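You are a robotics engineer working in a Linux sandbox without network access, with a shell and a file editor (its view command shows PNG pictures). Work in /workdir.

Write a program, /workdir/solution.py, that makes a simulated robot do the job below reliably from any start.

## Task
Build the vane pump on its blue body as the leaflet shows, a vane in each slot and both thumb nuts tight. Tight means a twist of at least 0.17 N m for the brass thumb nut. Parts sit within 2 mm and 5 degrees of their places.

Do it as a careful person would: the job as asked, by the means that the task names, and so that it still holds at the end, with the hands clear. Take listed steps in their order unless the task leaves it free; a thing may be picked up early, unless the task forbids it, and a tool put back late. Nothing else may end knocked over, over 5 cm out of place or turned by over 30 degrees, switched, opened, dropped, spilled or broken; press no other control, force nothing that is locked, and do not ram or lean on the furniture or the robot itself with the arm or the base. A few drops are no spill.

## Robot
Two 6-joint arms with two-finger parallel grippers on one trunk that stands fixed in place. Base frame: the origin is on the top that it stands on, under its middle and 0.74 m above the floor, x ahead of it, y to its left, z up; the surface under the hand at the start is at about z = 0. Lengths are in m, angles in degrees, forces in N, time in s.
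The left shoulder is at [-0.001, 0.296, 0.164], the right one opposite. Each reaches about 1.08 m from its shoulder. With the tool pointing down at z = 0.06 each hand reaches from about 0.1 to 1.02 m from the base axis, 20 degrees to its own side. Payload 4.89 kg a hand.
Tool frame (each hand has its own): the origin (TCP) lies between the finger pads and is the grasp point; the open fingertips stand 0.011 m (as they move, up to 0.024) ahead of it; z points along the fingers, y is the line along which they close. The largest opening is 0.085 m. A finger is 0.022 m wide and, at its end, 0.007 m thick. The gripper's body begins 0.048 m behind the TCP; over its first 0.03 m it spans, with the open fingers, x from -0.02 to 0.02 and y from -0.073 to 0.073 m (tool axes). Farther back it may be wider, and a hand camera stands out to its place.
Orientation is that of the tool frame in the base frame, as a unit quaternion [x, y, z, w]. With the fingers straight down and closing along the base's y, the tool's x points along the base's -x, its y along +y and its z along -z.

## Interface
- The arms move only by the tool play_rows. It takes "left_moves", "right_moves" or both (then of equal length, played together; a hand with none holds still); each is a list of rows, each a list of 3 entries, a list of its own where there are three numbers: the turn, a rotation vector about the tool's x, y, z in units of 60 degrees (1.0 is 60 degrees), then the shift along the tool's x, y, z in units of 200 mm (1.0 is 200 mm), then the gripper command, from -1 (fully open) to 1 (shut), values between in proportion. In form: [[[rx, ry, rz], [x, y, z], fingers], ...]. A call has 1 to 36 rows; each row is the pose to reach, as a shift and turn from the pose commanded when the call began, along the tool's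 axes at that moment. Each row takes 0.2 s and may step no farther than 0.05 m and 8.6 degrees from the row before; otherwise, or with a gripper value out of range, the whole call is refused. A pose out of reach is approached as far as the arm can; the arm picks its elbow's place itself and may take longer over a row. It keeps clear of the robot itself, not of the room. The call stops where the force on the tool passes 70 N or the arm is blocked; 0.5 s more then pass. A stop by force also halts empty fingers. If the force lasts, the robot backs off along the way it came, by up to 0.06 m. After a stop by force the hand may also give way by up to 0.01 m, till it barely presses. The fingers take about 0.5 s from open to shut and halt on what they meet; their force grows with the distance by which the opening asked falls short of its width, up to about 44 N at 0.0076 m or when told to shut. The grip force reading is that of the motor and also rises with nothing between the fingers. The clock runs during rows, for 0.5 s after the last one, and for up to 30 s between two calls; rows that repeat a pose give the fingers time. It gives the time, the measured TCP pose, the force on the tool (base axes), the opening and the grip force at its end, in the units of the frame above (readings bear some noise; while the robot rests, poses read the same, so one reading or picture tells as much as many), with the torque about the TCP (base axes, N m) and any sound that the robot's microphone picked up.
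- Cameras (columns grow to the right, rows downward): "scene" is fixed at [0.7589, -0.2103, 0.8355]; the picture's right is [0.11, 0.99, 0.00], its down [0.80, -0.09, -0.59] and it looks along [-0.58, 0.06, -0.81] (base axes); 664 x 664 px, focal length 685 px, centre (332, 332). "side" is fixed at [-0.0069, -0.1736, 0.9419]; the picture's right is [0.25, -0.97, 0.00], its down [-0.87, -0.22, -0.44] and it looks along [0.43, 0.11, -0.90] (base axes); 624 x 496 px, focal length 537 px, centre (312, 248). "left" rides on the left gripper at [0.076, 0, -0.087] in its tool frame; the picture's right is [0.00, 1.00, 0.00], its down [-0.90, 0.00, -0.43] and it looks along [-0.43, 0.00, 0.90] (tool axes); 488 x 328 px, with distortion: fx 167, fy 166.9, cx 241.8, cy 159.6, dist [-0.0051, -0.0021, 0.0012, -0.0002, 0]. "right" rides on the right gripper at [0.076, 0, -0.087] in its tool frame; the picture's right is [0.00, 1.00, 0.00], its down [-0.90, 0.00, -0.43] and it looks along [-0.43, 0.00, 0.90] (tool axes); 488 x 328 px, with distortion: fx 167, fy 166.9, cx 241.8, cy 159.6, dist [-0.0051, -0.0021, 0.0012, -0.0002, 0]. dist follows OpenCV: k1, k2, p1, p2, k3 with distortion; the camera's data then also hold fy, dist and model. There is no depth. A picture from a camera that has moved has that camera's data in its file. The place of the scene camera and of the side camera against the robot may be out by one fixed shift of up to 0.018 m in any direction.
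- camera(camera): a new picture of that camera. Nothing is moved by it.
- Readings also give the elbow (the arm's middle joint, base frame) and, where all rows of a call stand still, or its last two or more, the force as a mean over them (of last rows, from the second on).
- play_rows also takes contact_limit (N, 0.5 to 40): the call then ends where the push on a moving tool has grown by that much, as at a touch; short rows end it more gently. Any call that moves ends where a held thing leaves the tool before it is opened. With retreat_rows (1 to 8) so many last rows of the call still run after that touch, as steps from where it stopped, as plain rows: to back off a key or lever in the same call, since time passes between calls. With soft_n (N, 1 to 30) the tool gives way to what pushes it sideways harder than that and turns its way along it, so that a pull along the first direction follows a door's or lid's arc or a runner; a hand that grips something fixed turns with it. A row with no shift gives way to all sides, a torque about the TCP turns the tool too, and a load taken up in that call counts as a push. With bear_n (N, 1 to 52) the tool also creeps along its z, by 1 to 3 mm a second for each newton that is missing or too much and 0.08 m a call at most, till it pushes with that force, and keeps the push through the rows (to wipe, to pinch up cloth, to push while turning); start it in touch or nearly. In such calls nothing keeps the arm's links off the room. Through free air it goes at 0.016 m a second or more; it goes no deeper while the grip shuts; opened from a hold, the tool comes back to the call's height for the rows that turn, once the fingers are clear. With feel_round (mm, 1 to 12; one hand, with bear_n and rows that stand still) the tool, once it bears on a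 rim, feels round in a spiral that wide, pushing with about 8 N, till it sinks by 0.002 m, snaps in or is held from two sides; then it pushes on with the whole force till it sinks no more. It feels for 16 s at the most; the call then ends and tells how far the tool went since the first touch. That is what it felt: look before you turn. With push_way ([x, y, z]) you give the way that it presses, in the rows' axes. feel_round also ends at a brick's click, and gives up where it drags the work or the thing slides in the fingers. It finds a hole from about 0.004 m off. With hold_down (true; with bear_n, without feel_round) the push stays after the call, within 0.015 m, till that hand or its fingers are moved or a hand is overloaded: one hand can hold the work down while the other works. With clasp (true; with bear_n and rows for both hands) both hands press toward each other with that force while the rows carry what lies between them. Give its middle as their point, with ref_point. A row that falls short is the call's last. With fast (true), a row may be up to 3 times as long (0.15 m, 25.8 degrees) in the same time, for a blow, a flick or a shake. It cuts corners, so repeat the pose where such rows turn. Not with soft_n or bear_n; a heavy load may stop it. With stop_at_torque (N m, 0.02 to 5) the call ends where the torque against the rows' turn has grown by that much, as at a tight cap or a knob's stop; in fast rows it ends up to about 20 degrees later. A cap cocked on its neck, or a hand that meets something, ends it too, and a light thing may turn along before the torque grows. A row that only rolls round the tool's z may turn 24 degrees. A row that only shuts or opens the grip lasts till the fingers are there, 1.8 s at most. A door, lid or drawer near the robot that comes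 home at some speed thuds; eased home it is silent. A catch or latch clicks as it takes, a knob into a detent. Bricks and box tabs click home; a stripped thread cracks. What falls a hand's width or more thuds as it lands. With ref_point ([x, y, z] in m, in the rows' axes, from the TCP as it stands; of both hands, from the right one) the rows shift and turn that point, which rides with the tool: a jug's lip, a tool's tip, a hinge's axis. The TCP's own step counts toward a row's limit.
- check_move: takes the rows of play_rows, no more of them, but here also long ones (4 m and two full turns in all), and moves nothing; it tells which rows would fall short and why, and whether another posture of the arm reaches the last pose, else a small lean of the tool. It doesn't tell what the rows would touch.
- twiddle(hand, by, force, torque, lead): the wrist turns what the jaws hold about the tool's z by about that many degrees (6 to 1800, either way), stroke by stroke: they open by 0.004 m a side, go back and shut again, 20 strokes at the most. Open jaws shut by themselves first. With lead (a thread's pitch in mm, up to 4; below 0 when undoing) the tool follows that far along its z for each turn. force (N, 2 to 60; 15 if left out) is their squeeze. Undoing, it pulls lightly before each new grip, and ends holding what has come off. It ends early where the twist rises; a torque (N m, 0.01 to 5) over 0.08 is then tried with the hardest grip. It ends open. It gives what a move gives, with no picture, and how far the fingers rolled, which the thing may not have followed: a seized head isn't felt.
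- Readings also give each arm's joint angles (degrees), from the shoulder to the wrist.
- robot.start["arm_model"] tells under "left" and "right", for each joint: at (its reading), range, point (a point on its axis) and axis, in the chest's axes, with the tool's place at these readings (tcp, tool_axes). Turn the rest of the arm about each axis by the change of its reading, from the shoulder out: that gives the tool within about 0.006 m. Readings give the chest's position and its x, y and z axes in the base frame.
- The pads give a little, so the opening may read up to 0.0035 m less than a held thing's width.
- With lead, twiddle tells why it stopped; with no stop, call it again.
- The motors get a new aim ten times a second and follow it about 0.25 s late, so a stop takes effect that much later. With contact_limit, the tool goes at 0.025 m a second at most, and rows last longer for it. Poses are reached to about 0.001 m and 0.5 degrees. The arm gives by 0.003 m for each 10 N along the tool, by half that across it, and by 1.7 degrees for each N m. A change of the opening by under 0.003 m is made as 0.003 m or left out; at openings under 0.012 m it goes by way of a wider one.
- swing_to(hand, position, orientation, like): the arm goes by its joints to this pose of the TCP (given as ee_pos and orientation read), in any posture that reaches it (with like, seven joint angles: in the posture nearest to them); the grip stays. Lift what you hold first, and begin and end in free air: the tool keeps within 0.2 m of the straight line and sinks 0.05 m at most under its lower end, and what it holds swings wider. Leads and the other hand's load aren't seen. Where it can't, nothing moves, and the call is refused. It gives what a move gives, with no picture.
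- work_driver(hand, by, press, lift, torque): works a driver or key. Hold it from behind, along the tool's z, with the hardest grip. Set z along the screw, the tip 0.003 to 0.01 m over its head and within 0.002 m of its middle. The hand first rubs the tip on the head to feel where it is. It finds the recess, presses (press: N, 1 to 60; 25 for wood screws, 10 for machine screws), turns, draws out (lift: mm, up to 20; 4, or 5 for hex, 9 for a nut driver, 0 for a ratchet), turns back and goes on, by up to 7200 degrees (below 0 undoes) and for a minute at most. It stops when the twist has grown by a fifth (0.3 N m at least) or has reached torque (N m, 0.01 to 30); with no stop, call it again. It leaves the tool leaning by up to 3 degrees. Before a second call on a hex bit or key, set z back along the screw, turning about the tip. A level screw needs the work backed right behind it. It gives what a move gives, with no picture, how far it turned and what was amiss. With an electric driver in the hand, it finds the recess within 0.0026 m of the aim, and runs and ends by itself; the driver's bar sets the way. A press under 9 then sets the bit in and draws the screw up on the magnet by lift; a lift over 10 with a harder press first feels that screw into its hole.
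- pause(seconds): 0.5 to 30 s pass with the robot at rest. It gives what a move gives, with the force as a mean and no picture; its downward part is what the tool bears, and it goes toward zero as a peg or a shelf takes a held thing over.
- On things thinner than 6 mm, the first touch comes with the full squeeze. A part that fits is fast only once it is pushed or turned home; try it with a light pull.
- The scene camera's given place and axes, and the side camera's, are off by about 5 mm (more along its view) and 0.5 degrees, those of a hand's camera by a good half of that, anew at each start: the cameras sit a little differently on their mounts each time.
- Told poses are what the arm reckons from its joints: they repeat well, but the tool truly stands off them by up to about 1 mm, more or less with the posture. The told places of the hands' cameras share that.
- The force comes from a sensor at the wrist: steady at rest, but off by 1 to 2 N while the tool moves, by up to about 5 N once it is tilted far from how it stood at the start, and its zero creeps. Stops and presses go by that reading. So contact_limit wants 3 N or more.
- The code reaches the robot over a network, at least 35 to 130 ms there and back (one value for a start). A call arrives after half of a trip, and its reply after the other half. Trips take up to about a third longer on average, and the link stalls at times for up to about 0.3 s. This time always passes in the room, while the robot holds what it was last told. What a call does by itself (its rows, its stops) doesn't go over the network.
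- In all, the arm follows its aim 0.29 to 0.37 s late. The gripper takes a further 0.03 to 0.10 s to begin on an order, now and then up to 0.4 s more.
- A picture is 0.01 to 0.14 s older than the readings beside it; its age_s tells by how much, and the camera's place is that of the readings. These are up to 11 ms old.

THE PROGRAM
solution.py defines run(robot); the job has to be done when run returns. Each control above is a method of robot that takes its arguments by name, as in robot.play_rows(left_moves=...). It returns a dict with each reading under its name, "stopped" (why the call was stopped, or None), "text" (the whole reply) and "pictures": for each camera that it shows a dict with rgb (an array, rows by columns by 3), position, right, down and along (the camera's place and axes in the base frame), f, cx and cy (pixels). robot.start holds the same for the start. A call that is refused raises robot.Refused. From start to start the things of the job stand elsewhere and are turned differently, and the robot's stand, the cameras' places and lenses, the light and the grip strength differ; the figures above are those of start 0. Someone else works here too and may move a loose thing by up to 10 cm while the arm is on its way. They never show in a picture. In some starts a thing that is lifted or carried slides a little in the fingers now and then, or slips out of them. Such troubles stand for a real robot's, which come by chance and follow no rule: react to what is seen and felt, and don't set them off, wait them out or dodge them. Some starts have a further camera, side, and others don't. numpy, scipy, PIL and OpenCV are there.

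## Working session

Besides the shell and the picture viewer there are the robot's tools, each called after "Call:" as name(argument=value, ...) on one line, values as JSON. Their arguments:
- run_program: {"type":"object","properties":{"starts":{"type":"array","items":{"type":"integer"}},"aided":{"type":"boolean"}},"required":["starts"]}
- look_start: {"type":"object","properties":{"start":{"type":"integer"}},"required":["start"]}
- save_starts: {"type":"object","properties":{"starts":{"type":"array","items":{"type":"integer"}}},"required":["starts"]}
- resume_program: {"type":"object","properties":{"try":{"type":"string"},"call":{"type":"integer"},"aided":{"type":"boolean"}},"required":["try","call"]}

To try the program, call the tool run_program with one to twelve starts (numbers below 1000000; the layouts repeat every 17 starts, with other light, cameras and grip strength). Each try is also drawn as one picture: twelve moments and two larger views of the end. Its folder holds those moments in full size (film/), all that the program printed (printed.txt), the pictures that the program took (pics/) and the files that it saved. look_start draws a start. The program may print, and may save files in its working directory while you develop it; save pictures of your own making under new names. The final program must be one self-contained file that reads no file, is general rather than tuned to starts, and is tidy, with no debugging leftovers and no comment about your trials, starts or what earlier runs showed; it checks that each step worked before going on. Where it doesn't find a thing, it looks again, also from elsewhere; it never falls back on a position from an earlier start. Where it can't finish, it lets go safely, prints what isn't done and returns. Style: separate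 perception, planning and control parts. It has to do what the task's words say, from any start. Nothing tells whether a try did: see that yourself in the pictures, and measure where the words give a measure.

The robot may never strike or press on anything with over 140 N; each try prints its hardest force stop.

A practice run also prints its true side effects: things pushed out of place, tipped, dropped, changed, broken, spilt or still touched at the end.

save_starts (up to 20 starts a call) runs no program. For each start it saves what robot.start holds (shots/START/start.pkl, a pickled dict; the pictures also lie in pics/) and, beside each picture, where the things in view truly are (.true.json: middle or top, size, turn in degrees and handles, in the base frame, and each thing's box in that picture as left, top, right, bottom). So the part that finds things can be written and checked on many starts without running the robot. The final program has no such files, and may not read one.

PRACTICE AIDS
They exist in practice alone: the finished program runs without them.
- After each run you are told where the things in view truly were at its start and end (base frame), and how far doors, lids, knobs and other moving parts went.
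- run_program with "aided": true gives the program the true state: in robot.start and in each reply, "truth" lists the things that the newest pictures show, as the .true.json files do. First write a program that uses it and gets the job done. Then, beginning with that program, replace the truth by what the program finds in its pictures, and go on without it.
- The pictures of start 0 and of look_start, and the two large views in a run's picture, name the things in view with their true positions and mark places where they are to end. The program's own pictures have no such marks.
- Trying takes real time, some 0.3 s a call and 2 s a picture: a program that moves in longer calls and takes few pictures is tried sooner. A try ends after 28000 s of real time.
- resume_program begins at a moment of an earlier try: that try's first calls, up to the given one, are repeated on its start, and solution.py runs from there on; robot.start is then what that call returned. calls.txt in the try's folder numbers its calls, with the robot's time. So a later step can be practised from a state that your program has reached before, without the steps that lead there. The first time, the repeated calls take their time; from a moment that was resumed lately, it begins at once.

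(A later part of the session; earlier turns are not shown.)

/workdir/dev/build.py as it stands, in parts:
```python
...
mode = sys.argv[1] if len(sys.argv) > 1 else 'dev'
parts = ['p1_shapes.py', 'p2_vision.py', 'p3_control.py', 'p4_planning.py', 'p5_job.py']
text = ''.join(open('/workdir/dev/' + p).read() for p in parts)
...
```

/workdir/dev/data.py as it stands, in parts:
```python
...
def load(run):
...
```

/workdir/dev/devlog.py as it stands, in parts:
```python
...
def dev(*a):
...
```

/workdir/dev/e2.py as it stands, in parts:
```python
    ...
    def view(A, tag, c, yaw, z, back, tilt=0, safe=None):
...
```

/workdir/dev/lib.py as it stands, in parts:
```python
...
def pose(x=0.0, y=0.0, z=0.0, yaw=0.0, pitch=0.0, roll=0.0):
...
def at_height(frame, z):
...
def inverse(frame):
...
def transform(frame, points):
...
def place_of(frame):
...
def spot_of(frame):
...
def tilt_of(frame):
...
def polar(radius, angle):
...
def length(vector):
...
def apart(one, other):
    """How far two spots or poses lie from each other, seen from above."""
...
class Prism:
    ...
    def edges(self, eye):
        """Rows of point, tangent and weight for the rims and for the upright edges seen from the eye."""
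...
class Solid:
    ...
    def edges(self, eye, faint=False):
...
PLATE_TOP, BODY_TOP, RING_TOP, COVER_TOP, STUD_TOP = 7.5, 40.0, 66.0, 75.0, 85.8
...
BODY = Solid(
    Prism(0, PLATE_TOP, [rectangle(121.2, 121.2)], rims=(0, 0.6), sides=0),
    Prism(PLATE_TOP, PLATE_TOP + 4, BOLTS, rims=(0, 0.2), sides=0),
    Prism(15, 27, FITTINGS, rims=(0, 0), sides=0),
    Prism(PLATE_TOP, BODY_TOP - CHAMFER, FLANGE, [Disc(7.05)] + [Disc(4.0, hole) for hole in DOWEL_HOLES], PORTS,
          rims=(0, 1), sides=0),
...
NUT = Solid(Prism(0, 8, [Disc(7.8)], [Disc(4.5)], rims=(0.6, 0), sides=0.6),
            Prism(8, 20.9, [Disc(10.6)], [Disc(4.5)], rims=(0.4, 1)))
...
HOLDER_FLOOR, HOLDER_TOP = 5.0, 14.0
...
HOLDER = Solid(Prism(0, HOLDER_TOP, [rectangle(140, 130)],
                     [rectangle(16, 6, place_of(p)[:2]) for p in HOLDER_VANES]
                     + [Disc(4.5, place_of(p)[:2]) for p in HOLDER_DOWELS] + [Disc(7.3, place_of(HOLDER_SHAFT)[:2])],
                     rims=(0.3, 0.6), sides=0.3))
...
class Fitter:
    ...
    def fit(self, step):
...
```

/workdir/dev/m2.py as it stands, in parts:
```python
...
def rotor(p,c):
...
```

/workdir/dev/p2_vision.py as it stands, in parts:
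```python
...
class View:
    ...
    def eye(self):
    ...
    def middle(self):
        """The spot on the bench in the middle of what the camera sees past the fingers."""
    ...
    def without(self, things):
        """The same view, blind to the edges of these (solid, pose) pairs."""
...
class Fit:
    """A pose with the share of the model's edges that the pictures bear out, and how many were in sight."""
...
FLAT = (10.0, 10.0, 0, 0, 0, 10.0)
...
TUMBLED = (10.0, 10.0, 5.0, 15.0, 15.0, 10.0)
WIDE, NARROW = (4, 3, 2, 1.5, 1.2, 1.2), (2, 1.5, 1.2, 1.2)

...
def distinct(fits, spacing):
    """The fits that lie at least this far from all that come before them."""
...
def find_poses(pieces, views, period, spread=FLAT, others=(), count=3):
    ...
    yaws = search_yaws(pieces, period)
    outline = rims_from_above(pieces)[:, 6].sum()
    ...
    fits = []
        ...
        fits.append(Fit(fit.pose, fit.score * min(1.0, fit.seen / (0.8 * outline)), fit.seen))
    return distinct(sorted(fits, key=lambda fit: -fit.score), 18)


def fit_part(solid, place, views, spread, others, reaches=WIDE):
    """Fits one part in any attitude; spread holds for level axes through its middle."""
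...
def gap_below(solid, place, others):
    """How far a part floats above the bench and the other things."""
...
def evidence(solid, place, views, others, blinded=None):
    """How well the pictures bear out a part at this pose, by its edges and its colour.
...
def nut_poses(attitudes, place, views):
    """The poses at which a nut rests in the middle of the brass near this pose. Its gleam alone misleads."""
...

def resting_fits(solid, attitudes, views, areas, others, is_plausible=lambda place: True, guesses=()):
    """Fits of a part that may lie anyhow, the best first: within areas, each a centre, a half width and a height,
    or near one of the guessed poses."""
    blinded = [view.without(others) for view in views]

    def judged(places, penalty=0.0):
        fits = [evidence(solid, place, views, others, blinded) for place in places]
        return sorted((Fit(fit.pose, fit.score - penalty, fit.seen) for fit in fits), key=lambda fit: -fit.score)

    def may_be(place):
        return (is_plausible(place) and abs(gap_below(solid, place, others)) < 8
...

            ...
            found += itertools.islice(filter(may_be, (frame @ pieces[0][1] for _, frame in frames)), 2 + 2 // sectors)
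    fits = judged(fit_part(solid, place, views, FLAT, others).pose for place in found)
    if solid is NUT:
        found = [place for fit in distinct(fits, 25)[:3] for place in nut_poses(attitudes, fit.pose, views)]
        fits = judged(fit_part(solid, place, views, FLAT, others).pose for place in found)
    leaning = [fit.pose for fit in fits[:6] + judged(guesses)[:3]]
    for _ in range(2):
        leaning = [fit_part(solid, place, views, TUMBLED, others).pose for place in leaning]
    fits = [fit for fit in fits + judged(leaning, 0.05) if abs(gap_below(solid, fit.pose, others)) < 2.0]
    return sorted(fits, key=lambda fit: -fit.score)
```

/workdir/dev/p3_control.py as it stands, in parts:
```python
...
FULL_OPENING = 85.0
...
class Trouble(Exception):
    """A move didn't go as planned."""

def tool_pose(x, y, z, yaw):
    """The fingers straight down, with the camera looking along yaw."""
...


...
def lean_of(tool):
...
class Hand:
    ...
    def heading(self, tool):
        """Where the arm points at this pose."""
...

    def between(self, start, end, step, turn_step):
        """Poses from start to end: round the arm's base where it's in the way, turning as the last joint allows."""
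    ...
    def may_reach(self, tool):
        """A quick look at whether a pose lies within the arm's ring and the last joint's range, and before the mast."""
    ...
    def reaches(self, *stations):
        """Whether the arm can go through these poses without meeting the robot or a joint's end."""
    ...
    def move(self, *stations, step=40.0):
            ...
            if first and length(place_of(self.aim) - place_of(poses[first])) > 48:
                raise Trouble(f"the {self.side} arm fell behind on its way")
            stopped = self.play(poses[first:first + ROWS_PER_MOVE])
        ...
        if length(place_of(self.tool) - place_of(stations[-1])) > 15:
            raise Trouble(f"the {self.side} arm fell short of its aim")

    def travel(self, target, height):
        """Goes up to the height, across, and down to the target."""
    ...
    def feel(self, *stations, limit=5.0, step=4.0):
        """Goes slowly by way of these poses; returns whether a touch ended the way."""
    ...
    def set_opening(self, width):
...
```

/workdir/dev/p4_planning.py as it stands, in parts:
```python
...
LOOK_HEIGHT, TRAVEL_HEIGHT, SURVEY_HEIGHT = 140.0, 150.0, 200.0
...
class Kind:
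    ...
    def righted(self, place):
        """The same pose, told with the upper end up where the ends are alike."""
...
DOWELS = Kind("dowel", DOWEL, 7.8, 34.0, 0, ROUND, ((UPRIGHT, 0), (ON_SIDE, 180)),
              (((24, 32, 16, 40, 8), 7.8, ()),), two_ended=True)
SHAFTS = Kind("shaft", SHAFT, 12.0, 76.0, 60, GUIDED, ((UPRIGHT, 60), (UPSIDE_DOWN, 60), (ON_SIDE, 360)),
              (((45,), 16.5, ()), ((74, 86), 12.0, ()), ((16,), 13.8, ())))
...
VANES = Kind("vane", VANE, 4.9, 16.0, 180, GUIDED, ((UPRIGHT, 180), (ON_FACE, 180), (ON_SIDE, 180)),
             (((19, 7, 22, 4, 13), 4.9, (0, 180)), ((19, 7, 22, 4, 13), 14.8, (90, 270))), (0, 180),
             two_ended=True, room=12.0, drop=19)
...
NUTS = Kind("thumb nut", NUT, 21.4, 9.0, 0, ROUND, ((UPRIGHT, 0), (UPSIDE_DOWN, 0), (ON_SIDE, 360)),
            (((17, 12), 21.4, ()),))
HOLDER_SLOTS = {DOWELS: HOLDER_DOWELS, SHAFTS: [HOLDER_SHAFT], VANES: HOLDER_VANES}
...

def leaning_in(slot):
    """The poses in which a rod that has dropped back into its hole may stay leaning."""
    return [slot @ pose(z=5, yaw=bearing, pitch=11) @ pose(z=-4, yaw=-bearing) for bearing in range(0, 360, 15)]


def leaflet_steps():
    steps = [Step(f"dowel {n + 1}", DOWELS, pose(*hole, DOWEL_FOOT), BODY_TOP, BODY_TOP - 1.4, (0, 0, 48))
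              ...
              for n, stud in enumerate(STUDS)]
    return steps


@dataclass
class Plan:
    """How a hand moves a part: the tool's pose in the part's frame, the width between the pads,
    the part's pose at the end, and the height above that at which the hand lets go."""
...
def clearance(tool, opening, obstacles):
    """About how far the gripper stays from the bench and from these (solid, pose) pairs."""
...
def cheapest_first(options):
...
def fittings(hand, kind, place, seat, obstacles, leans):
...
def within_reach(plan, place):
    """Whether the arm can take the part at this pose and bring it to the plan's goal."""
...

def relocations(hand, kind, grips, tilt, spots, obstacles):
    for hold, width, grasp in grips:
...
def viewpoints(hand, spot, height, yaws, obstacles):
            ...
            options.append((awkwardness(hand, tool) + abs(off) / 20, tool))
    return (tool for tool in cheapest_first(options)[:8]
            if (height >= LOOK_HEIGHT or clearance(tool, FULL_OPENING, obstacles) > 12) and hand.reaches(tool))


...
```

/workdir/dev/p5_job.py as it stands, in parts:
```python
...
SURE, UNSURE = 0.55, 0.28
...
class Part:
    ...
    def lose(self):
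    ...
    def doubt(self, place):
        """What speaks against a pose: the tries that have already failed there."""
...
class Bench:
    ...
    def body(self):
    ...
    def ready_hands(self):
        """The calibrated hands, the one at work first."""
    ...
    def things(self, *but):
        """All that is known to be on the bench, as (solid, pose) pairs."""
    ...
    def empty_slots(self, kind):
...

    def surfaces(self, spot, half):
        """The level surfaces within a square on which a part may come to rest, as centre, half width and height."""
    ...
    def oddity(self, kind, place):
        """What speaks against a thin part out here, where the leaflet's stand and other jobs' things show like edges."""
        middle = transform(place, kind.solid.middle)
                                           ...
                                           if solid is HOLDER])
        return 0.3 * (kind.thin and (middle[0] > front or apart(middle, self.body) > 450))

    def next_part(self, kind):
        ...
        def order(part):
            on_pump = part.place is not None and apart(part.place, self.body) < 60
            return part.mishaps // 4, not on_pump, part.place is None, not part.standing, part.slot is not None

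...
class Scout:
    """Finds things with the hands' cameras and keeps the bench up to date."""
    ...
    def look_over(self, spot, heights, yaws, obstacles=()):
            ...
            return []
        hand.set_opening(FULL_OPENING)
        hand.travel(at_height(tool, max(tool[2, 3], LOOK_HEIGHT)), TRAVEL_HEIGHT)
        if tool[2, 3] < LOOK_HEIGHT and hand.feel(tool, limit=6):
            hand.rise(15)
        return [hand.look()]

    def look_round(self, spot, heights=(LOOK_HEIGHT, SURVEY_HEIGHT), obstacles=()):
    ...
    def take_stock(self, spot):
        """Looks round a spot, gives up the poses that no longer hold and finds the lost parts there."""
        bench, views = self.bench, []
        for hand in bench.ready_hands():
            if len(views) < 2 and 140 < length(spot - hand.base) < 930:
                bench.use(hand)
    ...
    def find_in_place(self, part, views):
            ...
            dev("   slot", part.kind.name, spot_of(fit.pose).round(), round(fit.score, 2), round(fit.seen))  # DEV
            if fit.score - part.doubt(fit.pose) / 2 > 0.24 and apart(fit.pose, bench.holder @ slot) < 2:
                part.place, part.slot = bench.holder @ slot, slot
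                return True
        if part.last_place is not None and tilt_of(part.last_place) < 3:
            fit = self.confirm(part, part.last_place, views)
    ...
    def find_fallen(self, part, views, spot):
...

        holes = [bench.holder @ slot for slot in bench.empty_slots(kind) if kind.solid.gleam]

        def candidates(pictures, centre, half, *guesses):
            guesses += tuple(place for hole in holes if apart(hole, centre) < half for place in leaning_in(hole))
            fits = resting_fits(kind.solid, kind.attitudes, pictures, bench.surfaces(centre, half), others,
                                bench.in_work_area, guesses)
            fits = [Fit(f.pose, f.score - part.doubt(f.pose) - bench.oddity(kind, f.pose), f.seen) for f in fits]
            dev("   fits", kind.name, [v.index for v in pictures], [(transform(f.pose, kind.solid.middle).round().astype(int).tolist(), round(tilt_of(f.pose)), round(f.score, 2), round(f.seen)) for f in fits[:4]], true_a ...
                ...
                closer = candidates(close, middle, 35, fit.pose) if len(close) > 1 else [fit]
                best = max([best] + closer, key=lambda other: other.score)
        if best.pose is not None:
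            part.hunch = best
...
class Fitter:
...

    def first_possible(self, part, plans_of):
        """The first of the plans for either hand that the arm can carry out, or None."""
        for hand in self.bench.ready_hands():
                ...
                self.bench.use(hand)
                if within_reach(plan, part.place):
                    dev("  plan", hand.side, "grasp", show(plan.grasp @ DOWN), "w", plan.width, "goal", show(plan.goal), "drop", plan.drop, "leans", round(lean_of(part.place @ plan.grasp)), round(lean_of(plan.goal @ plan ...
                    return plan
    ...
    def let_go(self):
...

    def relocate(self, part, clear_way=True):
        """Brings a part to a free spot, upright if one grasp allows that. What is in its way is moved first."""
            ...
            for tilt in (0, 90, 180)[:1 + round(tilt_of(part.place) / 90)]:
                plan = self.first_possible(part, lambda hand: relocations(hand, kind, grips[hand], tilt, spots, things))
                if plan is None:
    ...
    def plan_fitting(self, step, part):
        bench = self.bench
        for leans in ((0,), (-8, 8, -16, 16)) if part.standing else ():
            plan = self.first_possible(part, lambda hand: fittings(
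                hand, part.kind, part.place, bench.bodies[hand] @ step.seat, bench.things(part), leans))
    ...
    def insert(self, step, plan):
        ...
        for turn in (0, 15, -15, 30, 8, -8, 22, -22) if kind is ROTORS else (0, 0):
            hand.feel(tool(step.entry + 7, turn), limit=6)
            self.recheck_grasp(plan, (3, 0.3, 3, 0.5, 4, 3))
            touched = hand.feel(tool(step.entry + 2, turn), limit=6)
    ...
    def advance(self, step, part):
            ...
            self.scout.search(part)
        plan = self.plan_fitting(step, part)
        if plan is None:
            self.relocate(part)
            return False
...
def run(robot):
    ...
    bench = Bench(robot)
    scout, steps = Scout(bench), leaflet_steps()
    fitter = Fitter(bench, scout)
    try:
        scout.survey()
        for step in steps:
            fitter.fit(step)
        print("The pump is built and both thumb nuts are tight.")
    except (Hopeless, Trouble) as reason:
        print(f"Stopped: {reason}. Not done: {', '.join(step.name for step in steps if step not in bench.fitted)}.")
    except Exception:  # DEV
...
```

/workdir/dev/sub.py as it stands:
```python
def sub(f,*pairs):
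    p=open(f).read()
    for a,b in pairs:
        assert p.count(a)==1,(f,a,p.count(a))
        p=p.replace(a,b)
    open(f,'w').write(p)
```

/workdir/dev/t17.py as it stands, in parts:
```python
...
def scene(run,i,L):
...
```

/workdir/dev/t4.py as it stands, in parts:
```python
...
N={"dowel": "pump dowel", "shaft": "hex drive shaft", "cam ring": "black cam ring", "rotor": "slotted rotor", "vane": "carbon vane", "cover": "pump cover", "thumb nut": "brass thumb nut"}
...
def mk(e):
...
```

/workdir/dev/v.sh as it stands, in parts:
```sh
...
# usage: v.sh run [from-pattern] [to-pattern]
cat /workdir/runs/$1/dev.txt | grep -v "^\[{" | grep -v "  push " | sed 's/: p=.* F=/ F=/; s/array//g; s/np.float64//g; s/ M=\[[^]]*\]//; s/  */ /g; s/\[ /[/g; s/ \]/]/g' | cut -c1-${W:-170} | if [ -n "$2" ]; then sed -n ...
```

```bash
cd /workdir/runs && for d in $(ls -d 02[2-9]_* 03*_*); do [ -f $d/dev.txt ] && awk -v d=$d '/^== /{step=$0} /shut:/{t=$1} /TROUBLE.*(slipped|isn.t at|isn.t between|stuck)/{s=$0; sub(/: p=/," p=",s); sub(/ yaw=.*/,"",s); print d, step, "shut@" t, s}' $d/dev.txt; done | cut -c1-200 | head -70
```

```text
027_start1 == thumb nut 2 0 shut@796.7   987.5 l TROUBLE the thumb nut isn't at its place p=[ 243.24 -321.81  145.11]
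027_start2 == thumb nut 2 0 shut@809.1  1001.3 r TROUBLE the thumb nut isn't at its place p=[384.16 195.44 143.82]
028_start4 == cover 0 shut@706.4   747.8 r TROUBLE the cover isn't at its place p=[351.39 153.23  56.28]
030_start1 == vane 6  shut@1046.6  1046.6 l TROUBLE the vane isn't between the fingers p=[ 202.54 -197.8    28.22]
030_start1 == thumb nut 1 recover shut@1337.8  1341.4 l TROUBLE the part slipped from the fingers p=[ 243.03 -322.29  150.23]
031_start10 == vane 4  shut@1218.1  1219.7 l TROUBLE the part slipped from the fingers p=[ 361.   -245.39   56.55]
031_start10 == vane 6  shut@1569.2  1570.0 r TROUBLE the vane is stuck p=[ 338.94 -216.91   24.98]
031_start10 == cover  shut@1746.2  1753.2 r TROUBLE the part slipped from the fingers p=[290.25  78.87 152.39]
031_start10 == thumb nut 1  shut@1864.3  1866.3 r TROUBLE the part slipped from the fingers p=[ 331.35 -116.47   49.46]
031_start10 == thumb nut 1 recover shut@1902.0  1905.4 r TROUBLE the part slipped from the fingers p=[ 331.55 -116.92  149.13]
031_start12 == shaft  shut@349.2   351.8 r TROUBLE the part slipped from the fingers p=[ 215.59 -107.12  169.54]
031_start12 == shaft  shut@861.7   864.8 l TROUBLE the part slipped from the fingers p=[200.03 214.38 185.37]
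031_start12 == shaft  shut@1321.9  1324.6 r TROUBLE the part slipped from the fingers p=[199.9  215.84 147.1 ]
031_start12 == shaft  shut@1974.6  1974.6 r TROUBLE the shaft isn't between the fingers p=[160.28 295.86 100.65]
031_start14 == shaft  shut@5549.9  5549.9 r TROUBLE the shaft isn't between the fingers p=[ 373.38 -106.78   39.45]
031_start14 == shaft recover shut@5965.0  5965.0 r TROUBLE the shaft isn't between the fingers p=[ 386.54 -103.03   26.79]
031_start14 == shaft  shut@6614.3  6618.0 r TROUBLE the part slipped from the fingers p=[359.88 116.38 184.52]
031_start5 == shaft recover shut@1647.8  1647.8 r TROUBLE the shaft isn't between the fingers p=[ 293.97 -135.01  105.34]
031_start5 == shaft recover shut@8084.2  8084.2 r TROUBLE the shaft isn't between the fingers p=[265.57  35.59 107.32]
031_start5 == shaft recover shut@8084.2  9480.2 r TROUBLE the shaft isn't at its place p=[ 593.84 -393.95  146.44]
031_start6 == shaft  shut@551.5   551.5 r TROUBLE the shaft isn't between the fingers p=[160.01  85.6   99.98]
031_start7 == vane 1 recover shut@879.3   879.3 r TROUBLE the vane isn't between the fingers p=[308.66 -77.85  45.67]
032_start20 == vane 6  shut@1924.5  1924.5 l TROUBLE the vane isn't between the fingers p=[364.59 552.59  32.75]
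032_start22 == vane 5  shut@1239.6  1239.6 r TROUBLE the vane isn't between the fingers p=[400.13 -85.23  23.62]
032_start23 == vane 1 recover shut@3824.2  3898.5 r TROUBLE the part slipped from the fingers p=[ 200.44 -115.42  107.08]
032_start28 == shaft  shut@865.6   868.4 r TROUBLE the part slipped from the fingers p=[ 260.54 -129.14  185.55]
032_start31 == cam ring  shut@641.6   641.6 l TROUBLE the cam ring isn't between the fingers p=[365.75 303.36  25.6 ]
```

```bash
cd /workdir/runs && grep -h "TROUBLE the .* arm fell" 03*/dev.txt 02[5-9]*/dev.txt | sed 's/ F=.*g=[0-9.]* / /' | cut -c1-330 | awk 'NR%2==1' | head -24; grep -h "out of reach, appr" 03*/dev.txt | grep -v TROUBLE | cut -c1-300 | head
```

```text
 2998.5 l TROUBLE the left arm fell behind on its way: p=[-53.42  69.68 198.06] yaw=156.35 ["left hand out of reach, approached as far as the arm can: row 4 (row 4: the arm would meet the robot's body; short by 0.023 m and 7.0 degrees)"]
 3011.8 l TROUBLE the left arm fell behind on its way: p=[-53.56  69.65 197.74] yaw=156.46 ["left hand out of reach, approached as far as the arm can: row 4 (row 4: the arm would meet the robot's body; short by 0.023 m and 7.0 degrees)"]
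 3024.9 l TROUBLE the left arm fell behind on its way: p=[-54.04  69.86 197.45] yaw=156.46 ["left hand out of reach, approached as far as the arm can: row 4 (row 4: the arm would meet the robot's body; short by 0.023 m and 7.0 degrees)"]
 3038.0 l TROUBLE the left arm fell behind on its way: p=[-53.35  69.21 197.29] yaw=156.68 ["left hand out of reach, approached as far as the arm can: row 4 (row 4: the arm would meet the robot's body; short by 0.023 m and 7.0 degrees)"]
 3051.2 l TROUBLE the left arm fell behind on its way: p=[-54.12  69.82 197.93] yaw=156.68 ["left hand out of reach, approached as far as the arm can: row 4 (row 4: the arm would meet the robot's body; short by 0.023 m and 7.0 degrees)"]
 3064.3 l TROUBLE the left arm fell behind on its way: p=[-53.53  69.43 198.47] yaw=156.35 ["left hand out of reach, approached as far as the arm can: row 4 (row 4: the arm would meet the robot's body; short by 0.023 m and 7.0 degrees)"]
 4794.1 l TROUBLE the left arm fell short of its aim: p=[ 439.5  -392.59  141.92] yaw=-80.02 ['left hand out of reach, approached as far as the arm can: row 1 (row 1: joint 3 at its end (1 is at the shoulder); short by 0.008 m and 0.0 degrees)']
 4797.2 l TROUBLE the left arm fell behind on its way: p=[ 437.3  -388.99  165.82] yaw=-80.02 ['left hand out of reach, approached as far as the arm can: row 1 (row 1: joint 3 at its end (1 is at the shoulder); short by 0.024 m and 0.0 degrees)']
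 6252.1 r TROUBLE the right arm fell short of its aim: p=[298.71 445.04 149.71] yaw=55.03 ['right hand out of reach, approached as far as the arm can: row 14 (row 14: joint 3 at its end (1 is at the shoulder); short by 0.004 m and 4.0 degrees)', 'the left upper arm leant on something, up to 10 N']
 1744.8 l TROUBLE the left arm fell short of its aim: p=[ 271.49 -460.9   104.64] yaw=-67.98 ["left hand out of reach, approached as far as the arm can: row 1 (row 1: the arm would meet the robot's body; short by 0.006 m and 0.0 degrees)"]
 1815.5 l TROUBLE the left arm fell short of its aim: p=[ 292.97 -449.04  150.27] yaw=-26.60 ['left hand out of reach, approached as far as the arm can: row 10 (row 10: joint 3 at its end (1 is at the shoulder); short by 0.005 m and 3.0 degrees)']
 1969.9 l TROUBLE the left arm fell behind on its way: p=[ 262.31 -452.95  140.15] yaw=-68.40 ["left hand out of reach, approached as far as the arm can: row 3 (row 3: the arm would meet the robot's body; short by 0.01 m and 0.0 degrees)"]
 2115.5 l TROUBLE the left arm fell short of its aim: p=[ 293.97 -444.72  149.52] yaw=-20.15 ['left hand out of reach, approached as far as the arm can: row 9 (row 9: joint 3 at its end (1 is at the shoulder); short by 0.004 m and 3.0 degrees)']
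 2258.1 l TROUBLE the left arm fell behind on its way: p=[ 262.4  -452.77  143.01] yaw=-68.24 ["left hand out of reach, approached as far as the arm can: row 3 (row 3: the arm would meet the robot's body; short by 0.007 m and 0.0 degrees)"]
 2394.7 l TROUBLE the left arm fell short of its aim: p=[ 294.18 -444.99  149.45] yaw=-20.04 ['left hand out of reach, approached as far as the arm can: row 9 (row 9: joint 3 at its end (1 is at the shoulder); short by 0.005 m and 3.0 degrees)']
 2528.8 l TROUBLE the left arm fell short of its aim: p=[ 294.06 -445.    149.36] yaw=-19.92 ['left hand out of reach, approached as far as the arm can: row 9 (row 9: joint 3 at its end (1 is at the shoulder); short by 0.004 m and 3.0 degrees)']
 2663.5 l TROUBLE the left arm fell short of its aim: p=[ 294.15 -444.8   149.38] yaw=-20.62 ['left hand out of reach, approached as far as the arm can: row 9 (row 9: joint 3 at its end (1 is at the shoulder); short by 0.008 m and 8.0 degrees)']
 2809.1 l TROUBLE the left arm fell short of its aim: p=[ 293.24 -444.44  148.44] yaw=-20.17 ['left hand out of reach, approached as far as the arm can: row 9 (row 9: joint 3 at its end (1 is at the shoulder); short by 0.005 m and 3.0 degrees)']
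 2950.2 l TROUBLE the left arm fell short of its aim: p=[ 294.24 -444.86  149.88] yaw=-20.28 ['left hand out of reach, approached as far as the arm can: row 9 (row 9: joint 3 at its end (1 is at the shoulder); short by 0.005 m and 3.0 degrees)']
 3092.3 l TROUBLE the left arm fell behind on its way: p=[ 261.84 -453.09  138.19] yaw=-68.24 ["left hand out of reach, approached as far as the arm can: row 3 (row 3: the arm would meet the robot's body; short by 0.012 m and 0.0 degrees)"]
 4402.5 l TROUBLE the left arm fell short of its aim: p=[ 355.03 -426.38  149.43] yaw=-64.52 ['left hand out of reach, approached as far as the arm can: row 16 (row 16: joint 3 at its end (1 is at the shoulder); short by 0.005 m and 7.0 degrees)']
 1054.6 r TROUBLE the right arm fell behind on its way: p=[222.06 435.37 181.55] yaw=48.57 ["right hand out of reach, approached as far as the arm can: row 2 (row 2: the arm would meet the robot's body; short by 0.008 m and 0.0 degrees)"]
```

```bash
cd /workdir/dev && python - <<'E'
from sub import sub
sub('p2_vision.py',
('''def resting_fits(solid, attitudes, views, areas, others, is_plausible=lambda place: True, guesses=()):
    """Fits of a part that may lie anyhow, the best first: within areas, each a centre, a half width and a height,
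    or near one of the guessed poses."""
    blinded = [view.without(others) for view in views]

    def judged(places, penalty=0.0):
        fits = [evidence(solid, place, views, others, blinded) for place in places]
        return sorted((Fit(fit.pose, fit.score - penalty, fit.seen) for fit in fits), key=lambda fit: -fit.score)

''','''def best_first(fits):
    return sorted(fits, key=lambda fit: -fit.score)


def tumbled_fits(solid, places, views, others, blinded=None):
    """Fits from these poses with all six motions free, which counts a little against them, the best first."""
    for _ in range(2):
        places = [fit_part(solid, place, views, TUMBLED, others).pose for place in places]
    fits = [evidence(solid, place, views, others, blinded) for place in places if abs(gap_below(solid, place, others)) < 2]
    return best_first(Fit(fit.pose, fit.score - 0.05, fit.seen) for fit in fits)


def resting_fits(solid, attitudes, views, areas, others, is_plausible=lambda place: True, guesses=()):
    """Fits of a part that may lie anyhow, the best first: within areas, each a centre, a half width and a height,
    or near one of the guessed poses."""
    blinded = [view.without(others) for view in views]

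    def levelled(places):
        fitted = (fit_part(solid, place, views, FLAT, others).pose for place in places)
        return best_first(evidence(solid, place, views, others, blinded) for place in fitted)

'''),
('''    fits = judged(fit_part(solid, place, views, FLAT, others).pose for place in found)
    if solid is NUT:
        found = [place for fit in distinct(fits, 25)[:3] for place in nut_poses(attitudes, fit.pose, views)]
        fits = judged(fit_part(solid, place, views, FLAT, others).pose for place in found)
    leaning = [fit.pose for fit in fits[:6] + judged(guesses)[:3]]
    for _ in range(2):
        leaning = [fit_part(solid, place, views, TUMBLED, others).pose for place in leaning]
    fits = [fit for fit in fits + judged(leaning, 0.05) if abs(gap_below(solid, fit.pose, others)) < 2.0]
    return sorted(fits, key=lambda fit: -fit.score)
''','''    fits = levelled(found)
    if solid is NUT:
        fits = levelled(place for fit in distinct(fits, 25)[:3] for place in nut_poses(attitudes, fit.pose, views))
    leaning = tumbled_fits(solid, [fit.pose for fit in fits[:6]] + list(guesses), views, others, blinded)
    return best_first(leaning + [fit for fit in fits if abs(gap_below(solid, fit.pose, others)) < 2])
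'''),
("distinct(sorted(fits, key=lambda fit: -fit.score), 18)","distinct(best_first(fits), 18)"),
)
sub('p4_planning.py',
('''def leaning_in(slot):
    """The poses in which a rod that has dropped back into its hole may stay leaning."""
    return [slot @ pose(z=5, yaw=bearing, pitch=11) @ pose(z=-4, yaw=-bearing) for bearing in range(0, 360, 15)]
''','''def askew_in(kind, slot, depth):
    """The poses in which a part may stay askew in a slot this deep: a rod leans, and a vane hangs by a corner."""
    if kind is not VANES:
        return [slot @ pose(z=5, yaw=bearing, pitch=11) @ pose(z=-4, yaw=-bearing) for bearing in range(0, 360, 15)]
    corners = {angle: polar(8.2, -2 * angle) for angle in range(14, 83, 6)}
    return [slot @ pose(yaw=side) @ pose(x, 0, depth + z, pitch=angle) @ pose(x=-7.4)
            for side in (0, 180) for angle, (x, z) in corners.items()]
'''))
E
python build.py; cat > t23.py <<'E'
from t17 import *
def askew(kind,slot,depth,views,others):
    solid=kind.solid
    g=best_first(evidence(solid,p,views,others) for p in askew_in(kind,slot,depth))
    return tumbled_fits(solid,[f.pose for f in g[:3]],views,others),g
def up(kind,slot,views,others):
    return evidence(kind.solid,fit_part(kind.solid,slot,views,kind.spread,others,NARROW).pose,views,others)
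def d(kind,f,T):
    m=transform(f.pose,kind.solid.middle)
    t=min([t for t in T if t['name']==N[kind.name]],key=lambda t:length(np.array(t['centre'])*1000-m))
    return f"{f.score:.2f} tilt {tilt_of(f.pose):.0f} (T {t['tilt']} d {length(np.array(t['centre'])*1000-m):.1f})"
if __name__=='__main__':
  # all stock-takings at which slots were examined
  import glob,os
  runs=sorted(os.path.basename(r) for r in glob.glob('/workdir/runs/03[012]_start*'))[int(sys.argv[1])::2]
  for run in runs:
    txt=open(f'/workdir/runs/{run}/dev.txt').read()
    try: L=load(run)
    except Exception: continue
    seen=set()
    for m in re.finditer(r'stock .*? \[([\d, ]+)\]\n\s+holder \[(.*?)\] \[(.*?)\] ([\d.]+)\n((?:   .*\n)*)',txt):
        if float(m[4])<0.4: continue
        idx=[int(a) for a in m[1].split(',')]
        holder=pose(*[float(a) for a in m[2].split()],float(m[3].split()[0]))
        for k in re.finditer(r'slot (\w+) \[(.*?)\]',m[5]):
            kind={'vane':VANES,'dowel':DOWELS,'shaft':SHAFTS}[k[1]]
            xy=np.array([float(a) for a in k[2].split()])
            n,slot=min(enumerate(HOLDER_SLOTS[kind]),key=lambda s:apart(holder@s[1],xy))
            slot=holder@slot
            T=L[idx[0]]['truth'] or []
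            near=[t for t in T if t['name']==N[kind.name] and apart(np.array(t['centre'])*1000,slot)<16]
            key=(kind.name,n,tuple((round(t['tilt']/5)) for t in near))
            if sum(s[:3]==key for s in seen)>=(3 if near else 1): continue
            seen.add(key+(idx[0],))
            views=[mk(L[i]) for i in idx]
            try: others=scene(run,idx[0],L)
            except Exception: continue
            others=[(s,p) for s,p in others if s is not HOLDER and not (s is kind.solid and apart(p,slot)<16)]+[(HOLDER,holder)]
            t0=time.time()
            u=up(kind,slot,views,others); a,g=askew(kind,slot,9,views,others)
            print(run[4:],idx[0],kind.name,n,'TRUE',[t['tilt'] for t in near],'up',round(u.score,2),round(u.seen),'askew',round(g[0].score,2),[d(kind,f,T) if any(t['name']==N[kind.name] for t in T) else round(f.score,2) for f in a[:1]],f'{time.time()-t0:.1f}s',flush=True)
E
(python t23.py 0 > /tmp/a.txt & python t23.py 1 > /tmp/b.txt; wait; cat /tmp/a.txt /tmp/b.txt | sed 's/np.float64//g' | grep -v "TRUE \[\]"; echo; cat /tmp/a.txt /tmp/b.txt | grep "TRUE \[\]" | awk '{print $3,$8,$12}' | sed "s/\['//" | sort -k3 -n -r | head -12;  cat /tmp/a.txt /tmp/b.txt | grep "TRUE \[\]" | awk '{print $3,$8,$12}' | sort -k2 -n -r | head -8; cat /tmp/a.txt /tmp/b.txt | wc -l)
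```

```text
dev 2058 lines
start1 28 dowel 0 TRUE [0] up 0.68 67 askew 0.06 ['0.01 tilt 9 (T 0 d 2.0)'] 1.1s
start1 43 shaft 0 TRUE [0] up 0.64 131 askew 0.08 ['0.03 tilt 11 (T 0 d 9.8)'] 1.3s
start12 28 dowel 0 TRUE [0] up 0.63 56 askew 0.06 ['0.03 tilt 12 (T 0 d 4.2)'] 1.1s
start12 43 shaft 0 TRUE [0] up 0.56 132 askew 0.09 [] 1.3s
start3 22 dowel 0 TRUE [0] up 0.68 67 askew 0.05 ['0.09 tilt 7 (T 0 d 2.5)'] 1.1s
start6 28 dowel 0 TRUE [0] up 0.66 66 askew 0.06 [] 1.1s
start17 108 vane 0 TRUE [0] up 0.64 78 askew 0.3 ['0.67 tilt 0 (T 0 d 3.6)'] 2.2s
start17 129 vane 3 TRUE [90] up 0.21 77 askew 0.22 [] 1.9s
start28 91 shaft 0 TRUE [0] up 0.61 135 askew 0.09 ['0.05 tilt 9 (T 0 d 10.2)'] 1.1s
start28 155 vane 4 TRUE [0] up 0.57 83 askew 0.4 ['0.54 tilt 3 (T 0 d 1.4)'] 1.8s
start30 28 dowel 0 TRUE [0] up 0.75 68 askew 0.06 ['0.01 tilt 10 (T 0 d 4.7)'] 1.0s
start30 96 vane 4 TRUE [90] up 0.08 85 askew 0.19 ['0.22 tilt 28 (T 90 d 10.7)'] 2.0s
start5 28 dowel 0 TRUE [0] up 0.1 61 askew 0.44 ['0.63 tilt 2 (T 0 d 1.4)'] 1.1s
start5 39 dowel 0 TRUE [0] up 0.08 61 askew 0.46 ['0.69 tilt 1 (T 0 d 1.6)'] 1.2s
start5 45 dowel 0 TRUE [0] up 0.05 83 askew 0.25 ['0.51 tilt 17 (T 0 d 5.7)'] 1.1s
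start10 28 dowel 0 TRUE [11] up 0.05 60 askew 0.53 [] 1.0s
start10 39 dowel 0 TRUE [11] up 0.05 60 askew 0.57 [] 1.0s
start10 67 shaft 0 TRUE [0] up 0.6 156 askew 0.07 ['0.04 tilt 9 (T 0 d 11.8)'] 1.4s
start14 60 shaft 0 TRUE [11] up 0.04 199 askew 0.44 ['0.60 tilt 12 (T 11 d 1.1)'] 1.3s
start14 78 shaft 0 TRUE [12] up 0.03 199 askew 0.46 ['0.56 tilt 12 (T 12 d 1.1)'] 1.4s
start14 90 shaft 0 TRUE [12] up 0.03 199 askew 0.46 ['0.57 tilt 12 (T 12 d 1.6)'] 1.4s
start5 28 dowel 0 TRUE [0] up 0.65 57 askew 0.06 [] 1.0s
start5 43 shaft 0 TRUE [12] up 0.08 153 askew 0.49 [] 1.2s
start5 49 shaft 0 TRUE [12] up 0.07 155 askew 0.51 [] 1.3s
start5 55 shaft 0 TRUE [12] up 0.06 163 askew 0.49 ['0.72 tilt 13 (T 12 d 3.8)'] 1.0s
start7 28 dowel 0 TRUE [0] up 0.65 64 askew 0.06 [] 1.1s
start7 90 vane 0 TRUE [90] up 0.33 75 askew 0.22 ['0.06 tilt 35 (T 90 d 13.3)'] 1.9s
start7 95 vane 0 TRUE [90] up 0.26 84 askew 0.18 [] 2.1s
start7 119 vane 0 TRUE [90] up 0.24 88 askew 0.24 [] 1.9s
start23 28 dowel 0 TRUE [0] up 0.12 67 askew 0.27 ['0.54 tilt 10 (T 0 d 4.3)'] 1.0s
start23 42 dowel 0 TRUE [0] up 0.12 67 askew 0.31 ['0.55 tilt 10 (T 0 d 4.3)'] 1.0s
start23 96 vane 0 TRUE [67] up 0.43 76 askew 0.51 ['0.60 tilt 75 (T 67 d 6.8)'] 2.3s
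start29 28 dowel 0 TRUE [0] up 0.58 56 askew 0.05 [] 1.0s
start29 43 shaft 0 TRUE [12] up 0.09 143 askew 0.42 ['0.47 tilt 13 (T 12 d 2.1)'] 1.3s
start29 49 shaft 0 TRUE [12] up 0.1 142 askew 0.47 ['0.53 tilt 13 (T 12 d 2.1)'] 1.3s
start29 55 shaft 0 TRUE [12] up 0.04 180 askew 0.36 ['0.49 tilt 13 (T 12 d 2.4)'] 1.3s

shaft 0.04 0.12
shaft 0.06 0.08
dowel 0.05 0.08
shaft 0.08 0.07
vane 0.1 0.06
vane 0.08 0.06
vane 0.07 0.06
shaft 0.09 0.06
vane 0.09 0.05
shaft 0.04 0.05
vane 0.06 0.04
vane 0.06 0.04
vane 0.1 []
vane 0.1 []
vane 0.1 []
vane 0.1 ['0.06
vane 0.09 ['0.05
vane 0.09 ['0.02
shaft 0.09 ['0.06
vane 0.08 []
113
```

```bash
cd /workdir/dev && python - <<'E'
from sub import sub
sub('p2_vision.py',
('''def tumbled_fits(solid, places, views, others, blinded=None):
    """Fits from these poses with all six motions free, which counts a little against them, the best first."""
    for _ in range(2):
        places = [fit_part(solid, place, views, TUMBLED, others).pose for place in places]
    fits = [evidence(solid, place, views, others, blinded) for place in places if abs(gap_below(solid, place, others)) < 2]
    return best_first(Fit(fit.pose, fit.score - 0.05, fit.seen) for fit in fits)


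''',''),
('''    def levelled(places):
        fitted = (fit_part(solid, place, views, FLAT, others).pose for place in places)
        return best_first(evidence(solid, place, views, others, blinded) for place in fitted)
''','''    def judged(places, *spreads, penalty=0.0):
        for spread in spreads:
            places = [fit_part(solid, place, views, spread, others).pose for place in places]
        fits = [evidence(solid, place, views, others, blinded) for place in places]
        return best_first(Fit(fit.pose, fit.score - penalty, fit.seen) for fit in fits)
'''),
('''    fits = levelled(found)
    if solid is NUT:
        fits = levelled(place for fit in distinct(fits, 25)[:3] for place in nut_poses(attitudes, fit.pose, views))
    leaning = tumbled_fits(solid, [fit.pose for fit in fits[:6]] + list(guesses), views, others, blinded)
    return best_first(leaning + [fit for fit in fits if abs(gap_below(solid, fit.pose, others)) < 2])
''','''    fits = judged(found, FLAT)
    if solid is NUT:
        fits = judged([place for fit in distinct(fits, 25)[:3] for place in nut_poses(attitudes, fit.pose, views)], FLAT)
    guessed = [fit.pose for fit in judged(guesses)[:3]]
    fits += judged([fit.pose for fit in fits[:6]] + guessed, TUMBLED, TUMBLED, penalty=0.05) + judged(guessed, NEARLY)
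    return best_first(fit for fit in fits if abs(gap_below(solid, fit.pose, others)) < 2)
'''),
("WIDE, NARROW =","NEARLY = (0.3, 0.3, 0.15, 0.7, 0.7, 0.7)\nWIDE, NARROW ="),
)
sub('p5_job.py',
('''    def surfaces(self''','''    def askew_poses(self, kind, spot, half):
        """The poses near a spot in which a part may be caught in a slot of the holder or of the rotor."""
        slots = [(self.holder @ slot, HOLDER_TOP - HOLDER_FLOOR) for slot in self.empty_slots(kind)]
        slots += [(self.body @ step.seat, RING_TOP - BODY_TOP) for step in STEPS
                  if step.kind is kind is VANES and step not in self.fitted]
        return [place for slot, depth in slots if apart(slot, spot) < half for place in askew_in(kind, slot, depth)]

    def hole_of(self, part):
        """The hole in the holder in which a rod leans, or None."""
        return next((slot for slot in self.empty_slots(part.kind) if part.kind is not VANES and tilt_of(part.place) < 20
                     and length(place_of(self.holder @ slot) - place_of(part.place)) < 5), None)

    def surfaces(self'''),
('''        """What speaks against a thin part out here, where the leaflet's stand and other jobs' things show like edges."""''',
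 '''        """What speaks against a small part out here, where the leaflet's stand and other jobs' things look like one."""'''),
("0.3 * (kind.thin and (middle[0] > front or apart(middle, self.body) > 450))",
 "0.3 * (kind.thin and middle[0] > front or kind.width < 25 and apart(middle, self.body) > 470)"),
('''            on_pump = part.place is not None and apart(part.place, self.body) < 60
''','''            on_pump = any(apart(near, self.body) < 60 for near in (part.trail[:1] if part.place is None else [part.place]))
'''),
('''        hand.set_opening(FULL_OPENING)
        hand.travel(at_height(tool, max(tool[2, 3], LOOK_HEIGHT)), TRAVEL_HEIGHT)
''','''        hand.set_opening(FULL_OPENING)
        try:
            hand.travel(at_height(tool, max(tool[2, 3], LOOK_HEIGHT)), TRAVEL_HEIGHT)
        except OutOfReach:
            return []
'''),
('''        for hand in bench.ready_hands():
            if len(views) < 2 and''','''        for hand in sorted(bench.ready_hands(), key=lambda hand: not hand.is_at_ease(spot)):
            if len(views) < 2 and'''),
('''            if fit.score - part.doubt(fit.pose) / 2 > 0.24 and apart(fit.pose, bench.holder @ slot) < 2:
                part.place, part.slot = bench.holder @ slot, slot
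                return True
''','''            rivals = (evidence(part.kind.solid, place, views, bench.things()).score
                      for place in bench.askew_poses(part.kind, fit.pose, 10))
            if (fit.score - part.doubt(fit.pose) / 2 > 0.4 and apart(fit.pose, bench.holder @ slot) < 2
                    and all(fit.score > rival for rival in rivals)):
                part.place, part.slot = bench.holder @ slot, slot
                return True
'''),
('''        holes = [bench.holder @ slot for slot in bench.empty_slots(kind) if kind.solid.gleam]

        def candidates(pictures, centre, half, *guesses):
            guesses += tuple(place for hole in holes if apart(hole, centre) < half for place in leaning_in(hole))
            fits = resting_fits(kind.solid, kind.attitudes, pictures, bench.surfaces(centre, half), others,
                                bench.in_work_area, guesses)
''','''        def candidates(pictures, centre, half, *guesses):
            fits = resting_fits(kind.solid, kind.attitudes, pictures, bench.surfaces(centre, half), others,
                                bench.in_work_area, [*guesses, *bench.askew_poses(kind, centre, half)])
'''),
('''            return sorted(fits, key=lambda fit: -fit.score)
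''','''            return best_first(fits)
'''),
('''                best = max([best] + closer, key=lambda other: other.score)
''','''                if closer and closer[0].score > UNSURE and is_alike(kind, closer[0].pose, fit.pose):
                    closer[0].score = max(closer[0].score, fit.score)
                best = best_first([best] + closer)[0]
'''),
('''    def relocate(self, part, clear_way=True):''','''    def straighten(self, part, slot):
        """Shuts the fingers where a rod that leans in its hole should stand; returns whether a hand had room."""
        bench = self.bench
        leaning, upright = part.place, bench.holder @ slot
        plan = self.first_possible(upright, lambda hand: straightenings(hand, part.kind, leaning, upright, bench.things(part)))
        if plan is None:
            return False
        hand, tool = plan.hand, upright @ plan.grasp
        hand.set_opening(plan.opening)
        hand.travel(at_height(tool, LOOK_HEIGHT + 4), TRAVEL_HEIGHT)
        if hand.feel(tool, limit=5):
            raise Trouble(f"the fingers met something beside the {part.kind.name}")
        for opening in np.linspace(plan.opening, part.kind.width + 1.5, 6)[1:]:
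            hand.set_opening(opening)
        hand.set_opening(plan.opening)
        self.let_go()
        part.place = upright
        part.lose()
        self.scout.take_stock(spot_of(upright))
        return True

    def relocate(self, part, clear_way=True):'''),
('''    def first_possible(self, part, plans_of):
        """The first of the plans for either hand that the arm can carry out, or None."""''','''    def first_possible(self, place, plans_of):
        """The first of either hand's plans for a part at this pose that the arm can carry out, or None."""'''),
("if within_reach(plan, part.place):","if within_reach(plan, place):"),
("round(lean_of(part.place @ plan.grasp))","round(lean_of(place @ plan.grasp))"),
("plan = self.first_possible(part, lambda hand: relocations(hand, kind, grips[hand], tilt, spots, things))",
 "plan = self.first_possible(part.place, lambda hand: relocations(hand, kind, grips[hand], tilt, spots, things))"),
("plan = self.first_possible(part, lambda hand: fittings(","plan = self.first_possible(part.place, lambda hand: fittings("),
("for leans in ((0,), (-8, 8, -16, 16)) if part.standing else ():","for leans in ((0,), (-8, 8, -16, 16))[:1 + (part.kind is not NUTS)] if part.standing else ():"),
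('''            hand.feel(tool(step.entry + 7, turn), limit=6)
''','''            if hand.feel(tool(step.entry + 7, turn), limit=6):
                raise Trouble(f"the {kind.name} met something above its seat")
'''),
('''        plan = self.plan_fitting(step, part)
        if plan is None:
''','''        hole = None if part.standing else bench.hole_of(part)
        if hole is not None and self.straighten(part, hole):
            return False
        plan = self.plan_fitting(step, part)
        if plan is None:
'''),
("    scout, steps = Scout(bench), leaflet_steps()\n","    scout = Scout(bench)\n"),
("for step in steps:\n            fitter","for step in STEPS:\n            fitter"),
("for step in steps if step not in bench.fitted","for step in STEPS if step not in bench.fitted"),
)
sub('p3_control.py',
('''def tool_pose(''','''class OutOfReach(Trouble):
    """The arm didn't get to where it was sent."""


def tool_pose('''),
('raise Trouble(f"the {self.side} arm fell behind','raise OutOfReach(f"the {self.side} arm fell behind'),
('raise Trouble(f"the {self.side} arm fell short','raise OutOfReach(f"the {self.side} arm fell short'),
('''    def between(self''','''    def is_at_ease(self, spot):
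        """Whether the hand has room to move all round this spot."""
        return 270 < length(spot - self.base) < 790 and self.heading(tool_pose(*spot, 0, 0)) * self.outward > -56

    def between(self'''),
)
sub('p4_planning.py',
('''    return steps

''','''    return steps


STEPS = leaflet_steps()

'''),
('''    return (tool for tool in cheapest_first(options)[:8]
            if (height >= LOOK_HEIGHT or clearance(tool, FULL_OPENING, obstacles) > 12) and hand.reaches(tool))''',
'''    return (tool for tool in cheapest_first(options)[:8]
            if (height >= LOOK_HEIGHT or clearance(tool, FULL_OPENING, obstacles) > 12)
            and hand.reaches(at_height(tool, max(height, TRAVEL_HEIGHT + 30)), tool))'''),
('''def relocations(''','''def straightenings(hand, kind, leaning, upright, obstacles):
    """Plans for the fingers to stand on both sides of a leaning rod's top, and to shut the way it has to go."""
    top = transform(inverse(upright) @ leaning, [0, 0, kind.solid.height])
    width = kind.width + 2 * length(top[:2]) - 6
    for off, side, rise in itertools.product((0, 15, -15, 30, -30), (90, -90), (0, 6)):
        grasp = pose(z=rise) @ kind.grasp(np.degrees(np.arctan2(top[1], top[0])) + side + off, 0)
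        if hand.may_reach(upright @ grasp) and clearance(upright @ grasp, kind.opening(width), obstacles) > 2:
            yield Plan(hand, kind, grasp, width, upright)


def relocations('''),
('''def leaflet_steps():''','''def is_alike(kind, place, other):
    """Whether a part lies about the same way at two poses."""
    miss = transform(place, kind.solid.middle) - transform(other, kind.solid.middle)
    alignment = place[:3, 2] @ other[:3, 2]
    return length(miss) < 4 and (abs(alignment) if kind.two_ended else alignment) > 0.98


def leaflet_steps():'''),
)
E
python build.py && cat > t24.py <<'E'
from t17 import *
CASES=[('032_start23',96,VANES,0),('032_start23',103,VANES,1),('032_start23',106,VANES,1),('031_start10',28,DOWELS,0),('031_start10',31,DOWELS,0),('031_start5',43,SHAFTS,0),('031_start5',46,SHAFTS,0),('032_start29',43,SHAFTS,0),('032_start29',46,SHAFTS,0),('032_start23',28,DOWELS,0),('032_start23',31,DOWELS,0),('030_start5',28,DOWELS,0),('031_start7',90,VANES,0),('032_start17',129,VANES,0)]
for run,first,kind,onpump in CASES[int(sys.argv[1])::2]:
    L=load(run); views=[mk(e) for e in L[first:first+3]]
    others=scene(run,first,L); body=others[0][1]; holder=others[1][1]
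    T=[t for i in range(3) for t in L[first+i]['truth'] if t['name']==N[kind.name]]
    slots=[holder@s for s in HOLDER_SLOTS[kind]]
    if onpump:
        slots=[body@s.seat for s in STEPS if s.kind is VANES]
        others=[(s,p) for s,p in others if apart(p,body)>70]+[(BODY,body)]+[(s.kind.solid,body@s.seat) for s in STEPS[:5]]
    t=max(T,key=lambda t:t['tilt']+(kind is DOWELS)*min(20,min(apart(np.array(t['centre'])*1000,s) for s in slots))-1000*(min(apart(np.array(t['centre'])*1000,s) for s in slots)>30))
    c=np.array(t['centre'])*1000
    others=[(s,p) for s,p in others if s is not kind.solid or apart(p,c)>10]
    g=[p for s in slots if apart(s,c)<35 for p in askew_in(kind,s,26 if onpump else 9)]
    t0=time.time()
    fits=resting_fits(kind.solid,kind.attitudes,views,[(c[:2],35,z) for z in ((40,66) if onpump else (0,14))],others,guesses=g)
    print(run[4:],first,kind.name,int(views[0].eye[2]),'T',t['tilt'],[((transform(f.pose,kind.solid.middle)-c).round(1).tolist(),round(tilt_of(kind.righted(f.pose))),round(f.score,2)) for f in fits[:4]],f'{time.time()-t0:.0f}s',flush=True)
E
(python t24.py 0 > /tmp/a.txt 2>&1 & python t24.py 1 > /tmp/b.txt 2>&1; wait; cat /tmp/a.txt /tmp/b.txt | sed 's/np.float64//g' | sort)
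```

```text
dev 2125 lines
start10 28 dowel 227 T 11 [([1.1, 0.9, 0.6], 11, 0.55), ([1.2, 0.2, 0.6], 11, 0.55), ([5.8, 1.5, 9.0], 0, 0.54), ([0.9, 1.6, 0.6], 11, 0.22)] 3s
start10 31 dowel 131 T 11 [([0.5, -0.1, 0.9], 12, 0.43), ([0.4, -0.2, 1.0], 12, 0.43), ([0.5, -0.1, 1.0], 12, 0.42), ([0.9, 0.7, 0.7], 11, 0.42)] 4s
start17 129 vane 224 T 90 [([-0.5, -0.2, -0.6], 90, 0.87), ([-0.4, -0.3, -0.6], 90, 0.85), ([-5.0, 4.3, -0.6], 90, 0.56), ([-0.8, -7.8, -0.6], 90, 0.35)] 10s
start23 103 vane 225 T 67 [([1.1, -1.8, -3.9], 27, 0.2), ([-0.5, -25.2, -16.6], 8, 0.18), ([-0.2, -23.3, 8.0], 0, 0.17), ([-0.2, -23.3, 8.0], 0, 0.15)] 15s
start23 106 vane 130 T 67 [([-0.8, 4.3, 8.0], 0, 0.3), ([-0.3, 2.7, 8.9], 4, 0.22), ([1.0, -0.4, -1.8], 81, 0.2), ([-0.2, -1.4, 2.4], 90, 0.2)] 13s
start23 28 dowel 226 T 0 [([0.6, 0.5, 0.0], 0, 0.69), ([0.5, 0.5, 0.5], 0, 0.63), ([3.1, -2.9, 0.1], 10, 0.33), ([3.0, -2.9, -8.4], 11, 0.27)] 4s
start23 31 dowel 130 T 0 [([-0.0, 0.8, 0.0], 0, 0.51), ([2.3, -3.1, 1.9], 11, 0.37), ([3.3, -2.4, 1.6], 11, 0.36), ([3.4, -2.3, -8.4], 11, 0.33)] 4s
start23 96 vane 225 T 67 [([1.5, -0.0, 0.0], 68, 0.47), ([1.6, -0.1, 0.4], 74, 0.44), ([1.6, -0.1, -0.2], 62, 0.39), ([1.5, 0.9, 6.5], 75, 0.33)] 8s
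start29 43 shaft 229 T 12 [([-1.2, -0.5, 0.2], 12, 0.54), ([-1.3, -0.7, -1.6], 13, 0.52), ([-1.3, -0.7, -1.7], 13, 0.51), ([-1.3, -0.7, -1.7], 13, 0.51)] 7s
start29 46 shaft 158 T 12 [([-0.8, -0.1, 1.0], 12, 0.4), ([-1.1, -0.4, 0.2], 11, 0.37), ([-0.6, -0.4, 2.2], 10, 0.24), ([-3.0, 0.7, 0.2], 11, 0.17)] 8s
start5 28 dowel 229 T 0 [([-0.7, -0.9, 0.0], 0, 0.7), ([-0.4, -1.2, -0.7], 2, 0.67), ([-0.3, -1.1, -1.2], 1, 0.67), ([-0.4, -1.1, 0.8], 1, 0.66)] 4s
start5 43 shaft 230 T 12 [([-0.8, -0.8, 0.2], 11, 0.56), ([1.0, -2.2, -6.2], 12, 0.48), ([-0.5, -2.2, 0.2], 11, 0.27), ([5.1, -0.3, 9.0], 180, 0.23)] 8s
start5 46 shaft 134 T 12 [([-0.6, -0.9, -0.4], 12, 0.52), ([-0.6, -0.9, -0.4], 12, 0.52), ([-0.5, -0.9, 0.0], 12, 0.51), ([-0.4, -0.8, 0.7], 11, 0.35)] 8s
start7 90 vane 229 T 90 [([0.8, -0.5, -0.6], 90, 0.85), ([-0.8, 1.1, -0.6], 90, 0.66), ([6.4, -6.4, -0.6], 90, 0.4), ([8.3, -0.4, -0.6], 90, 0.39)] 8s
```

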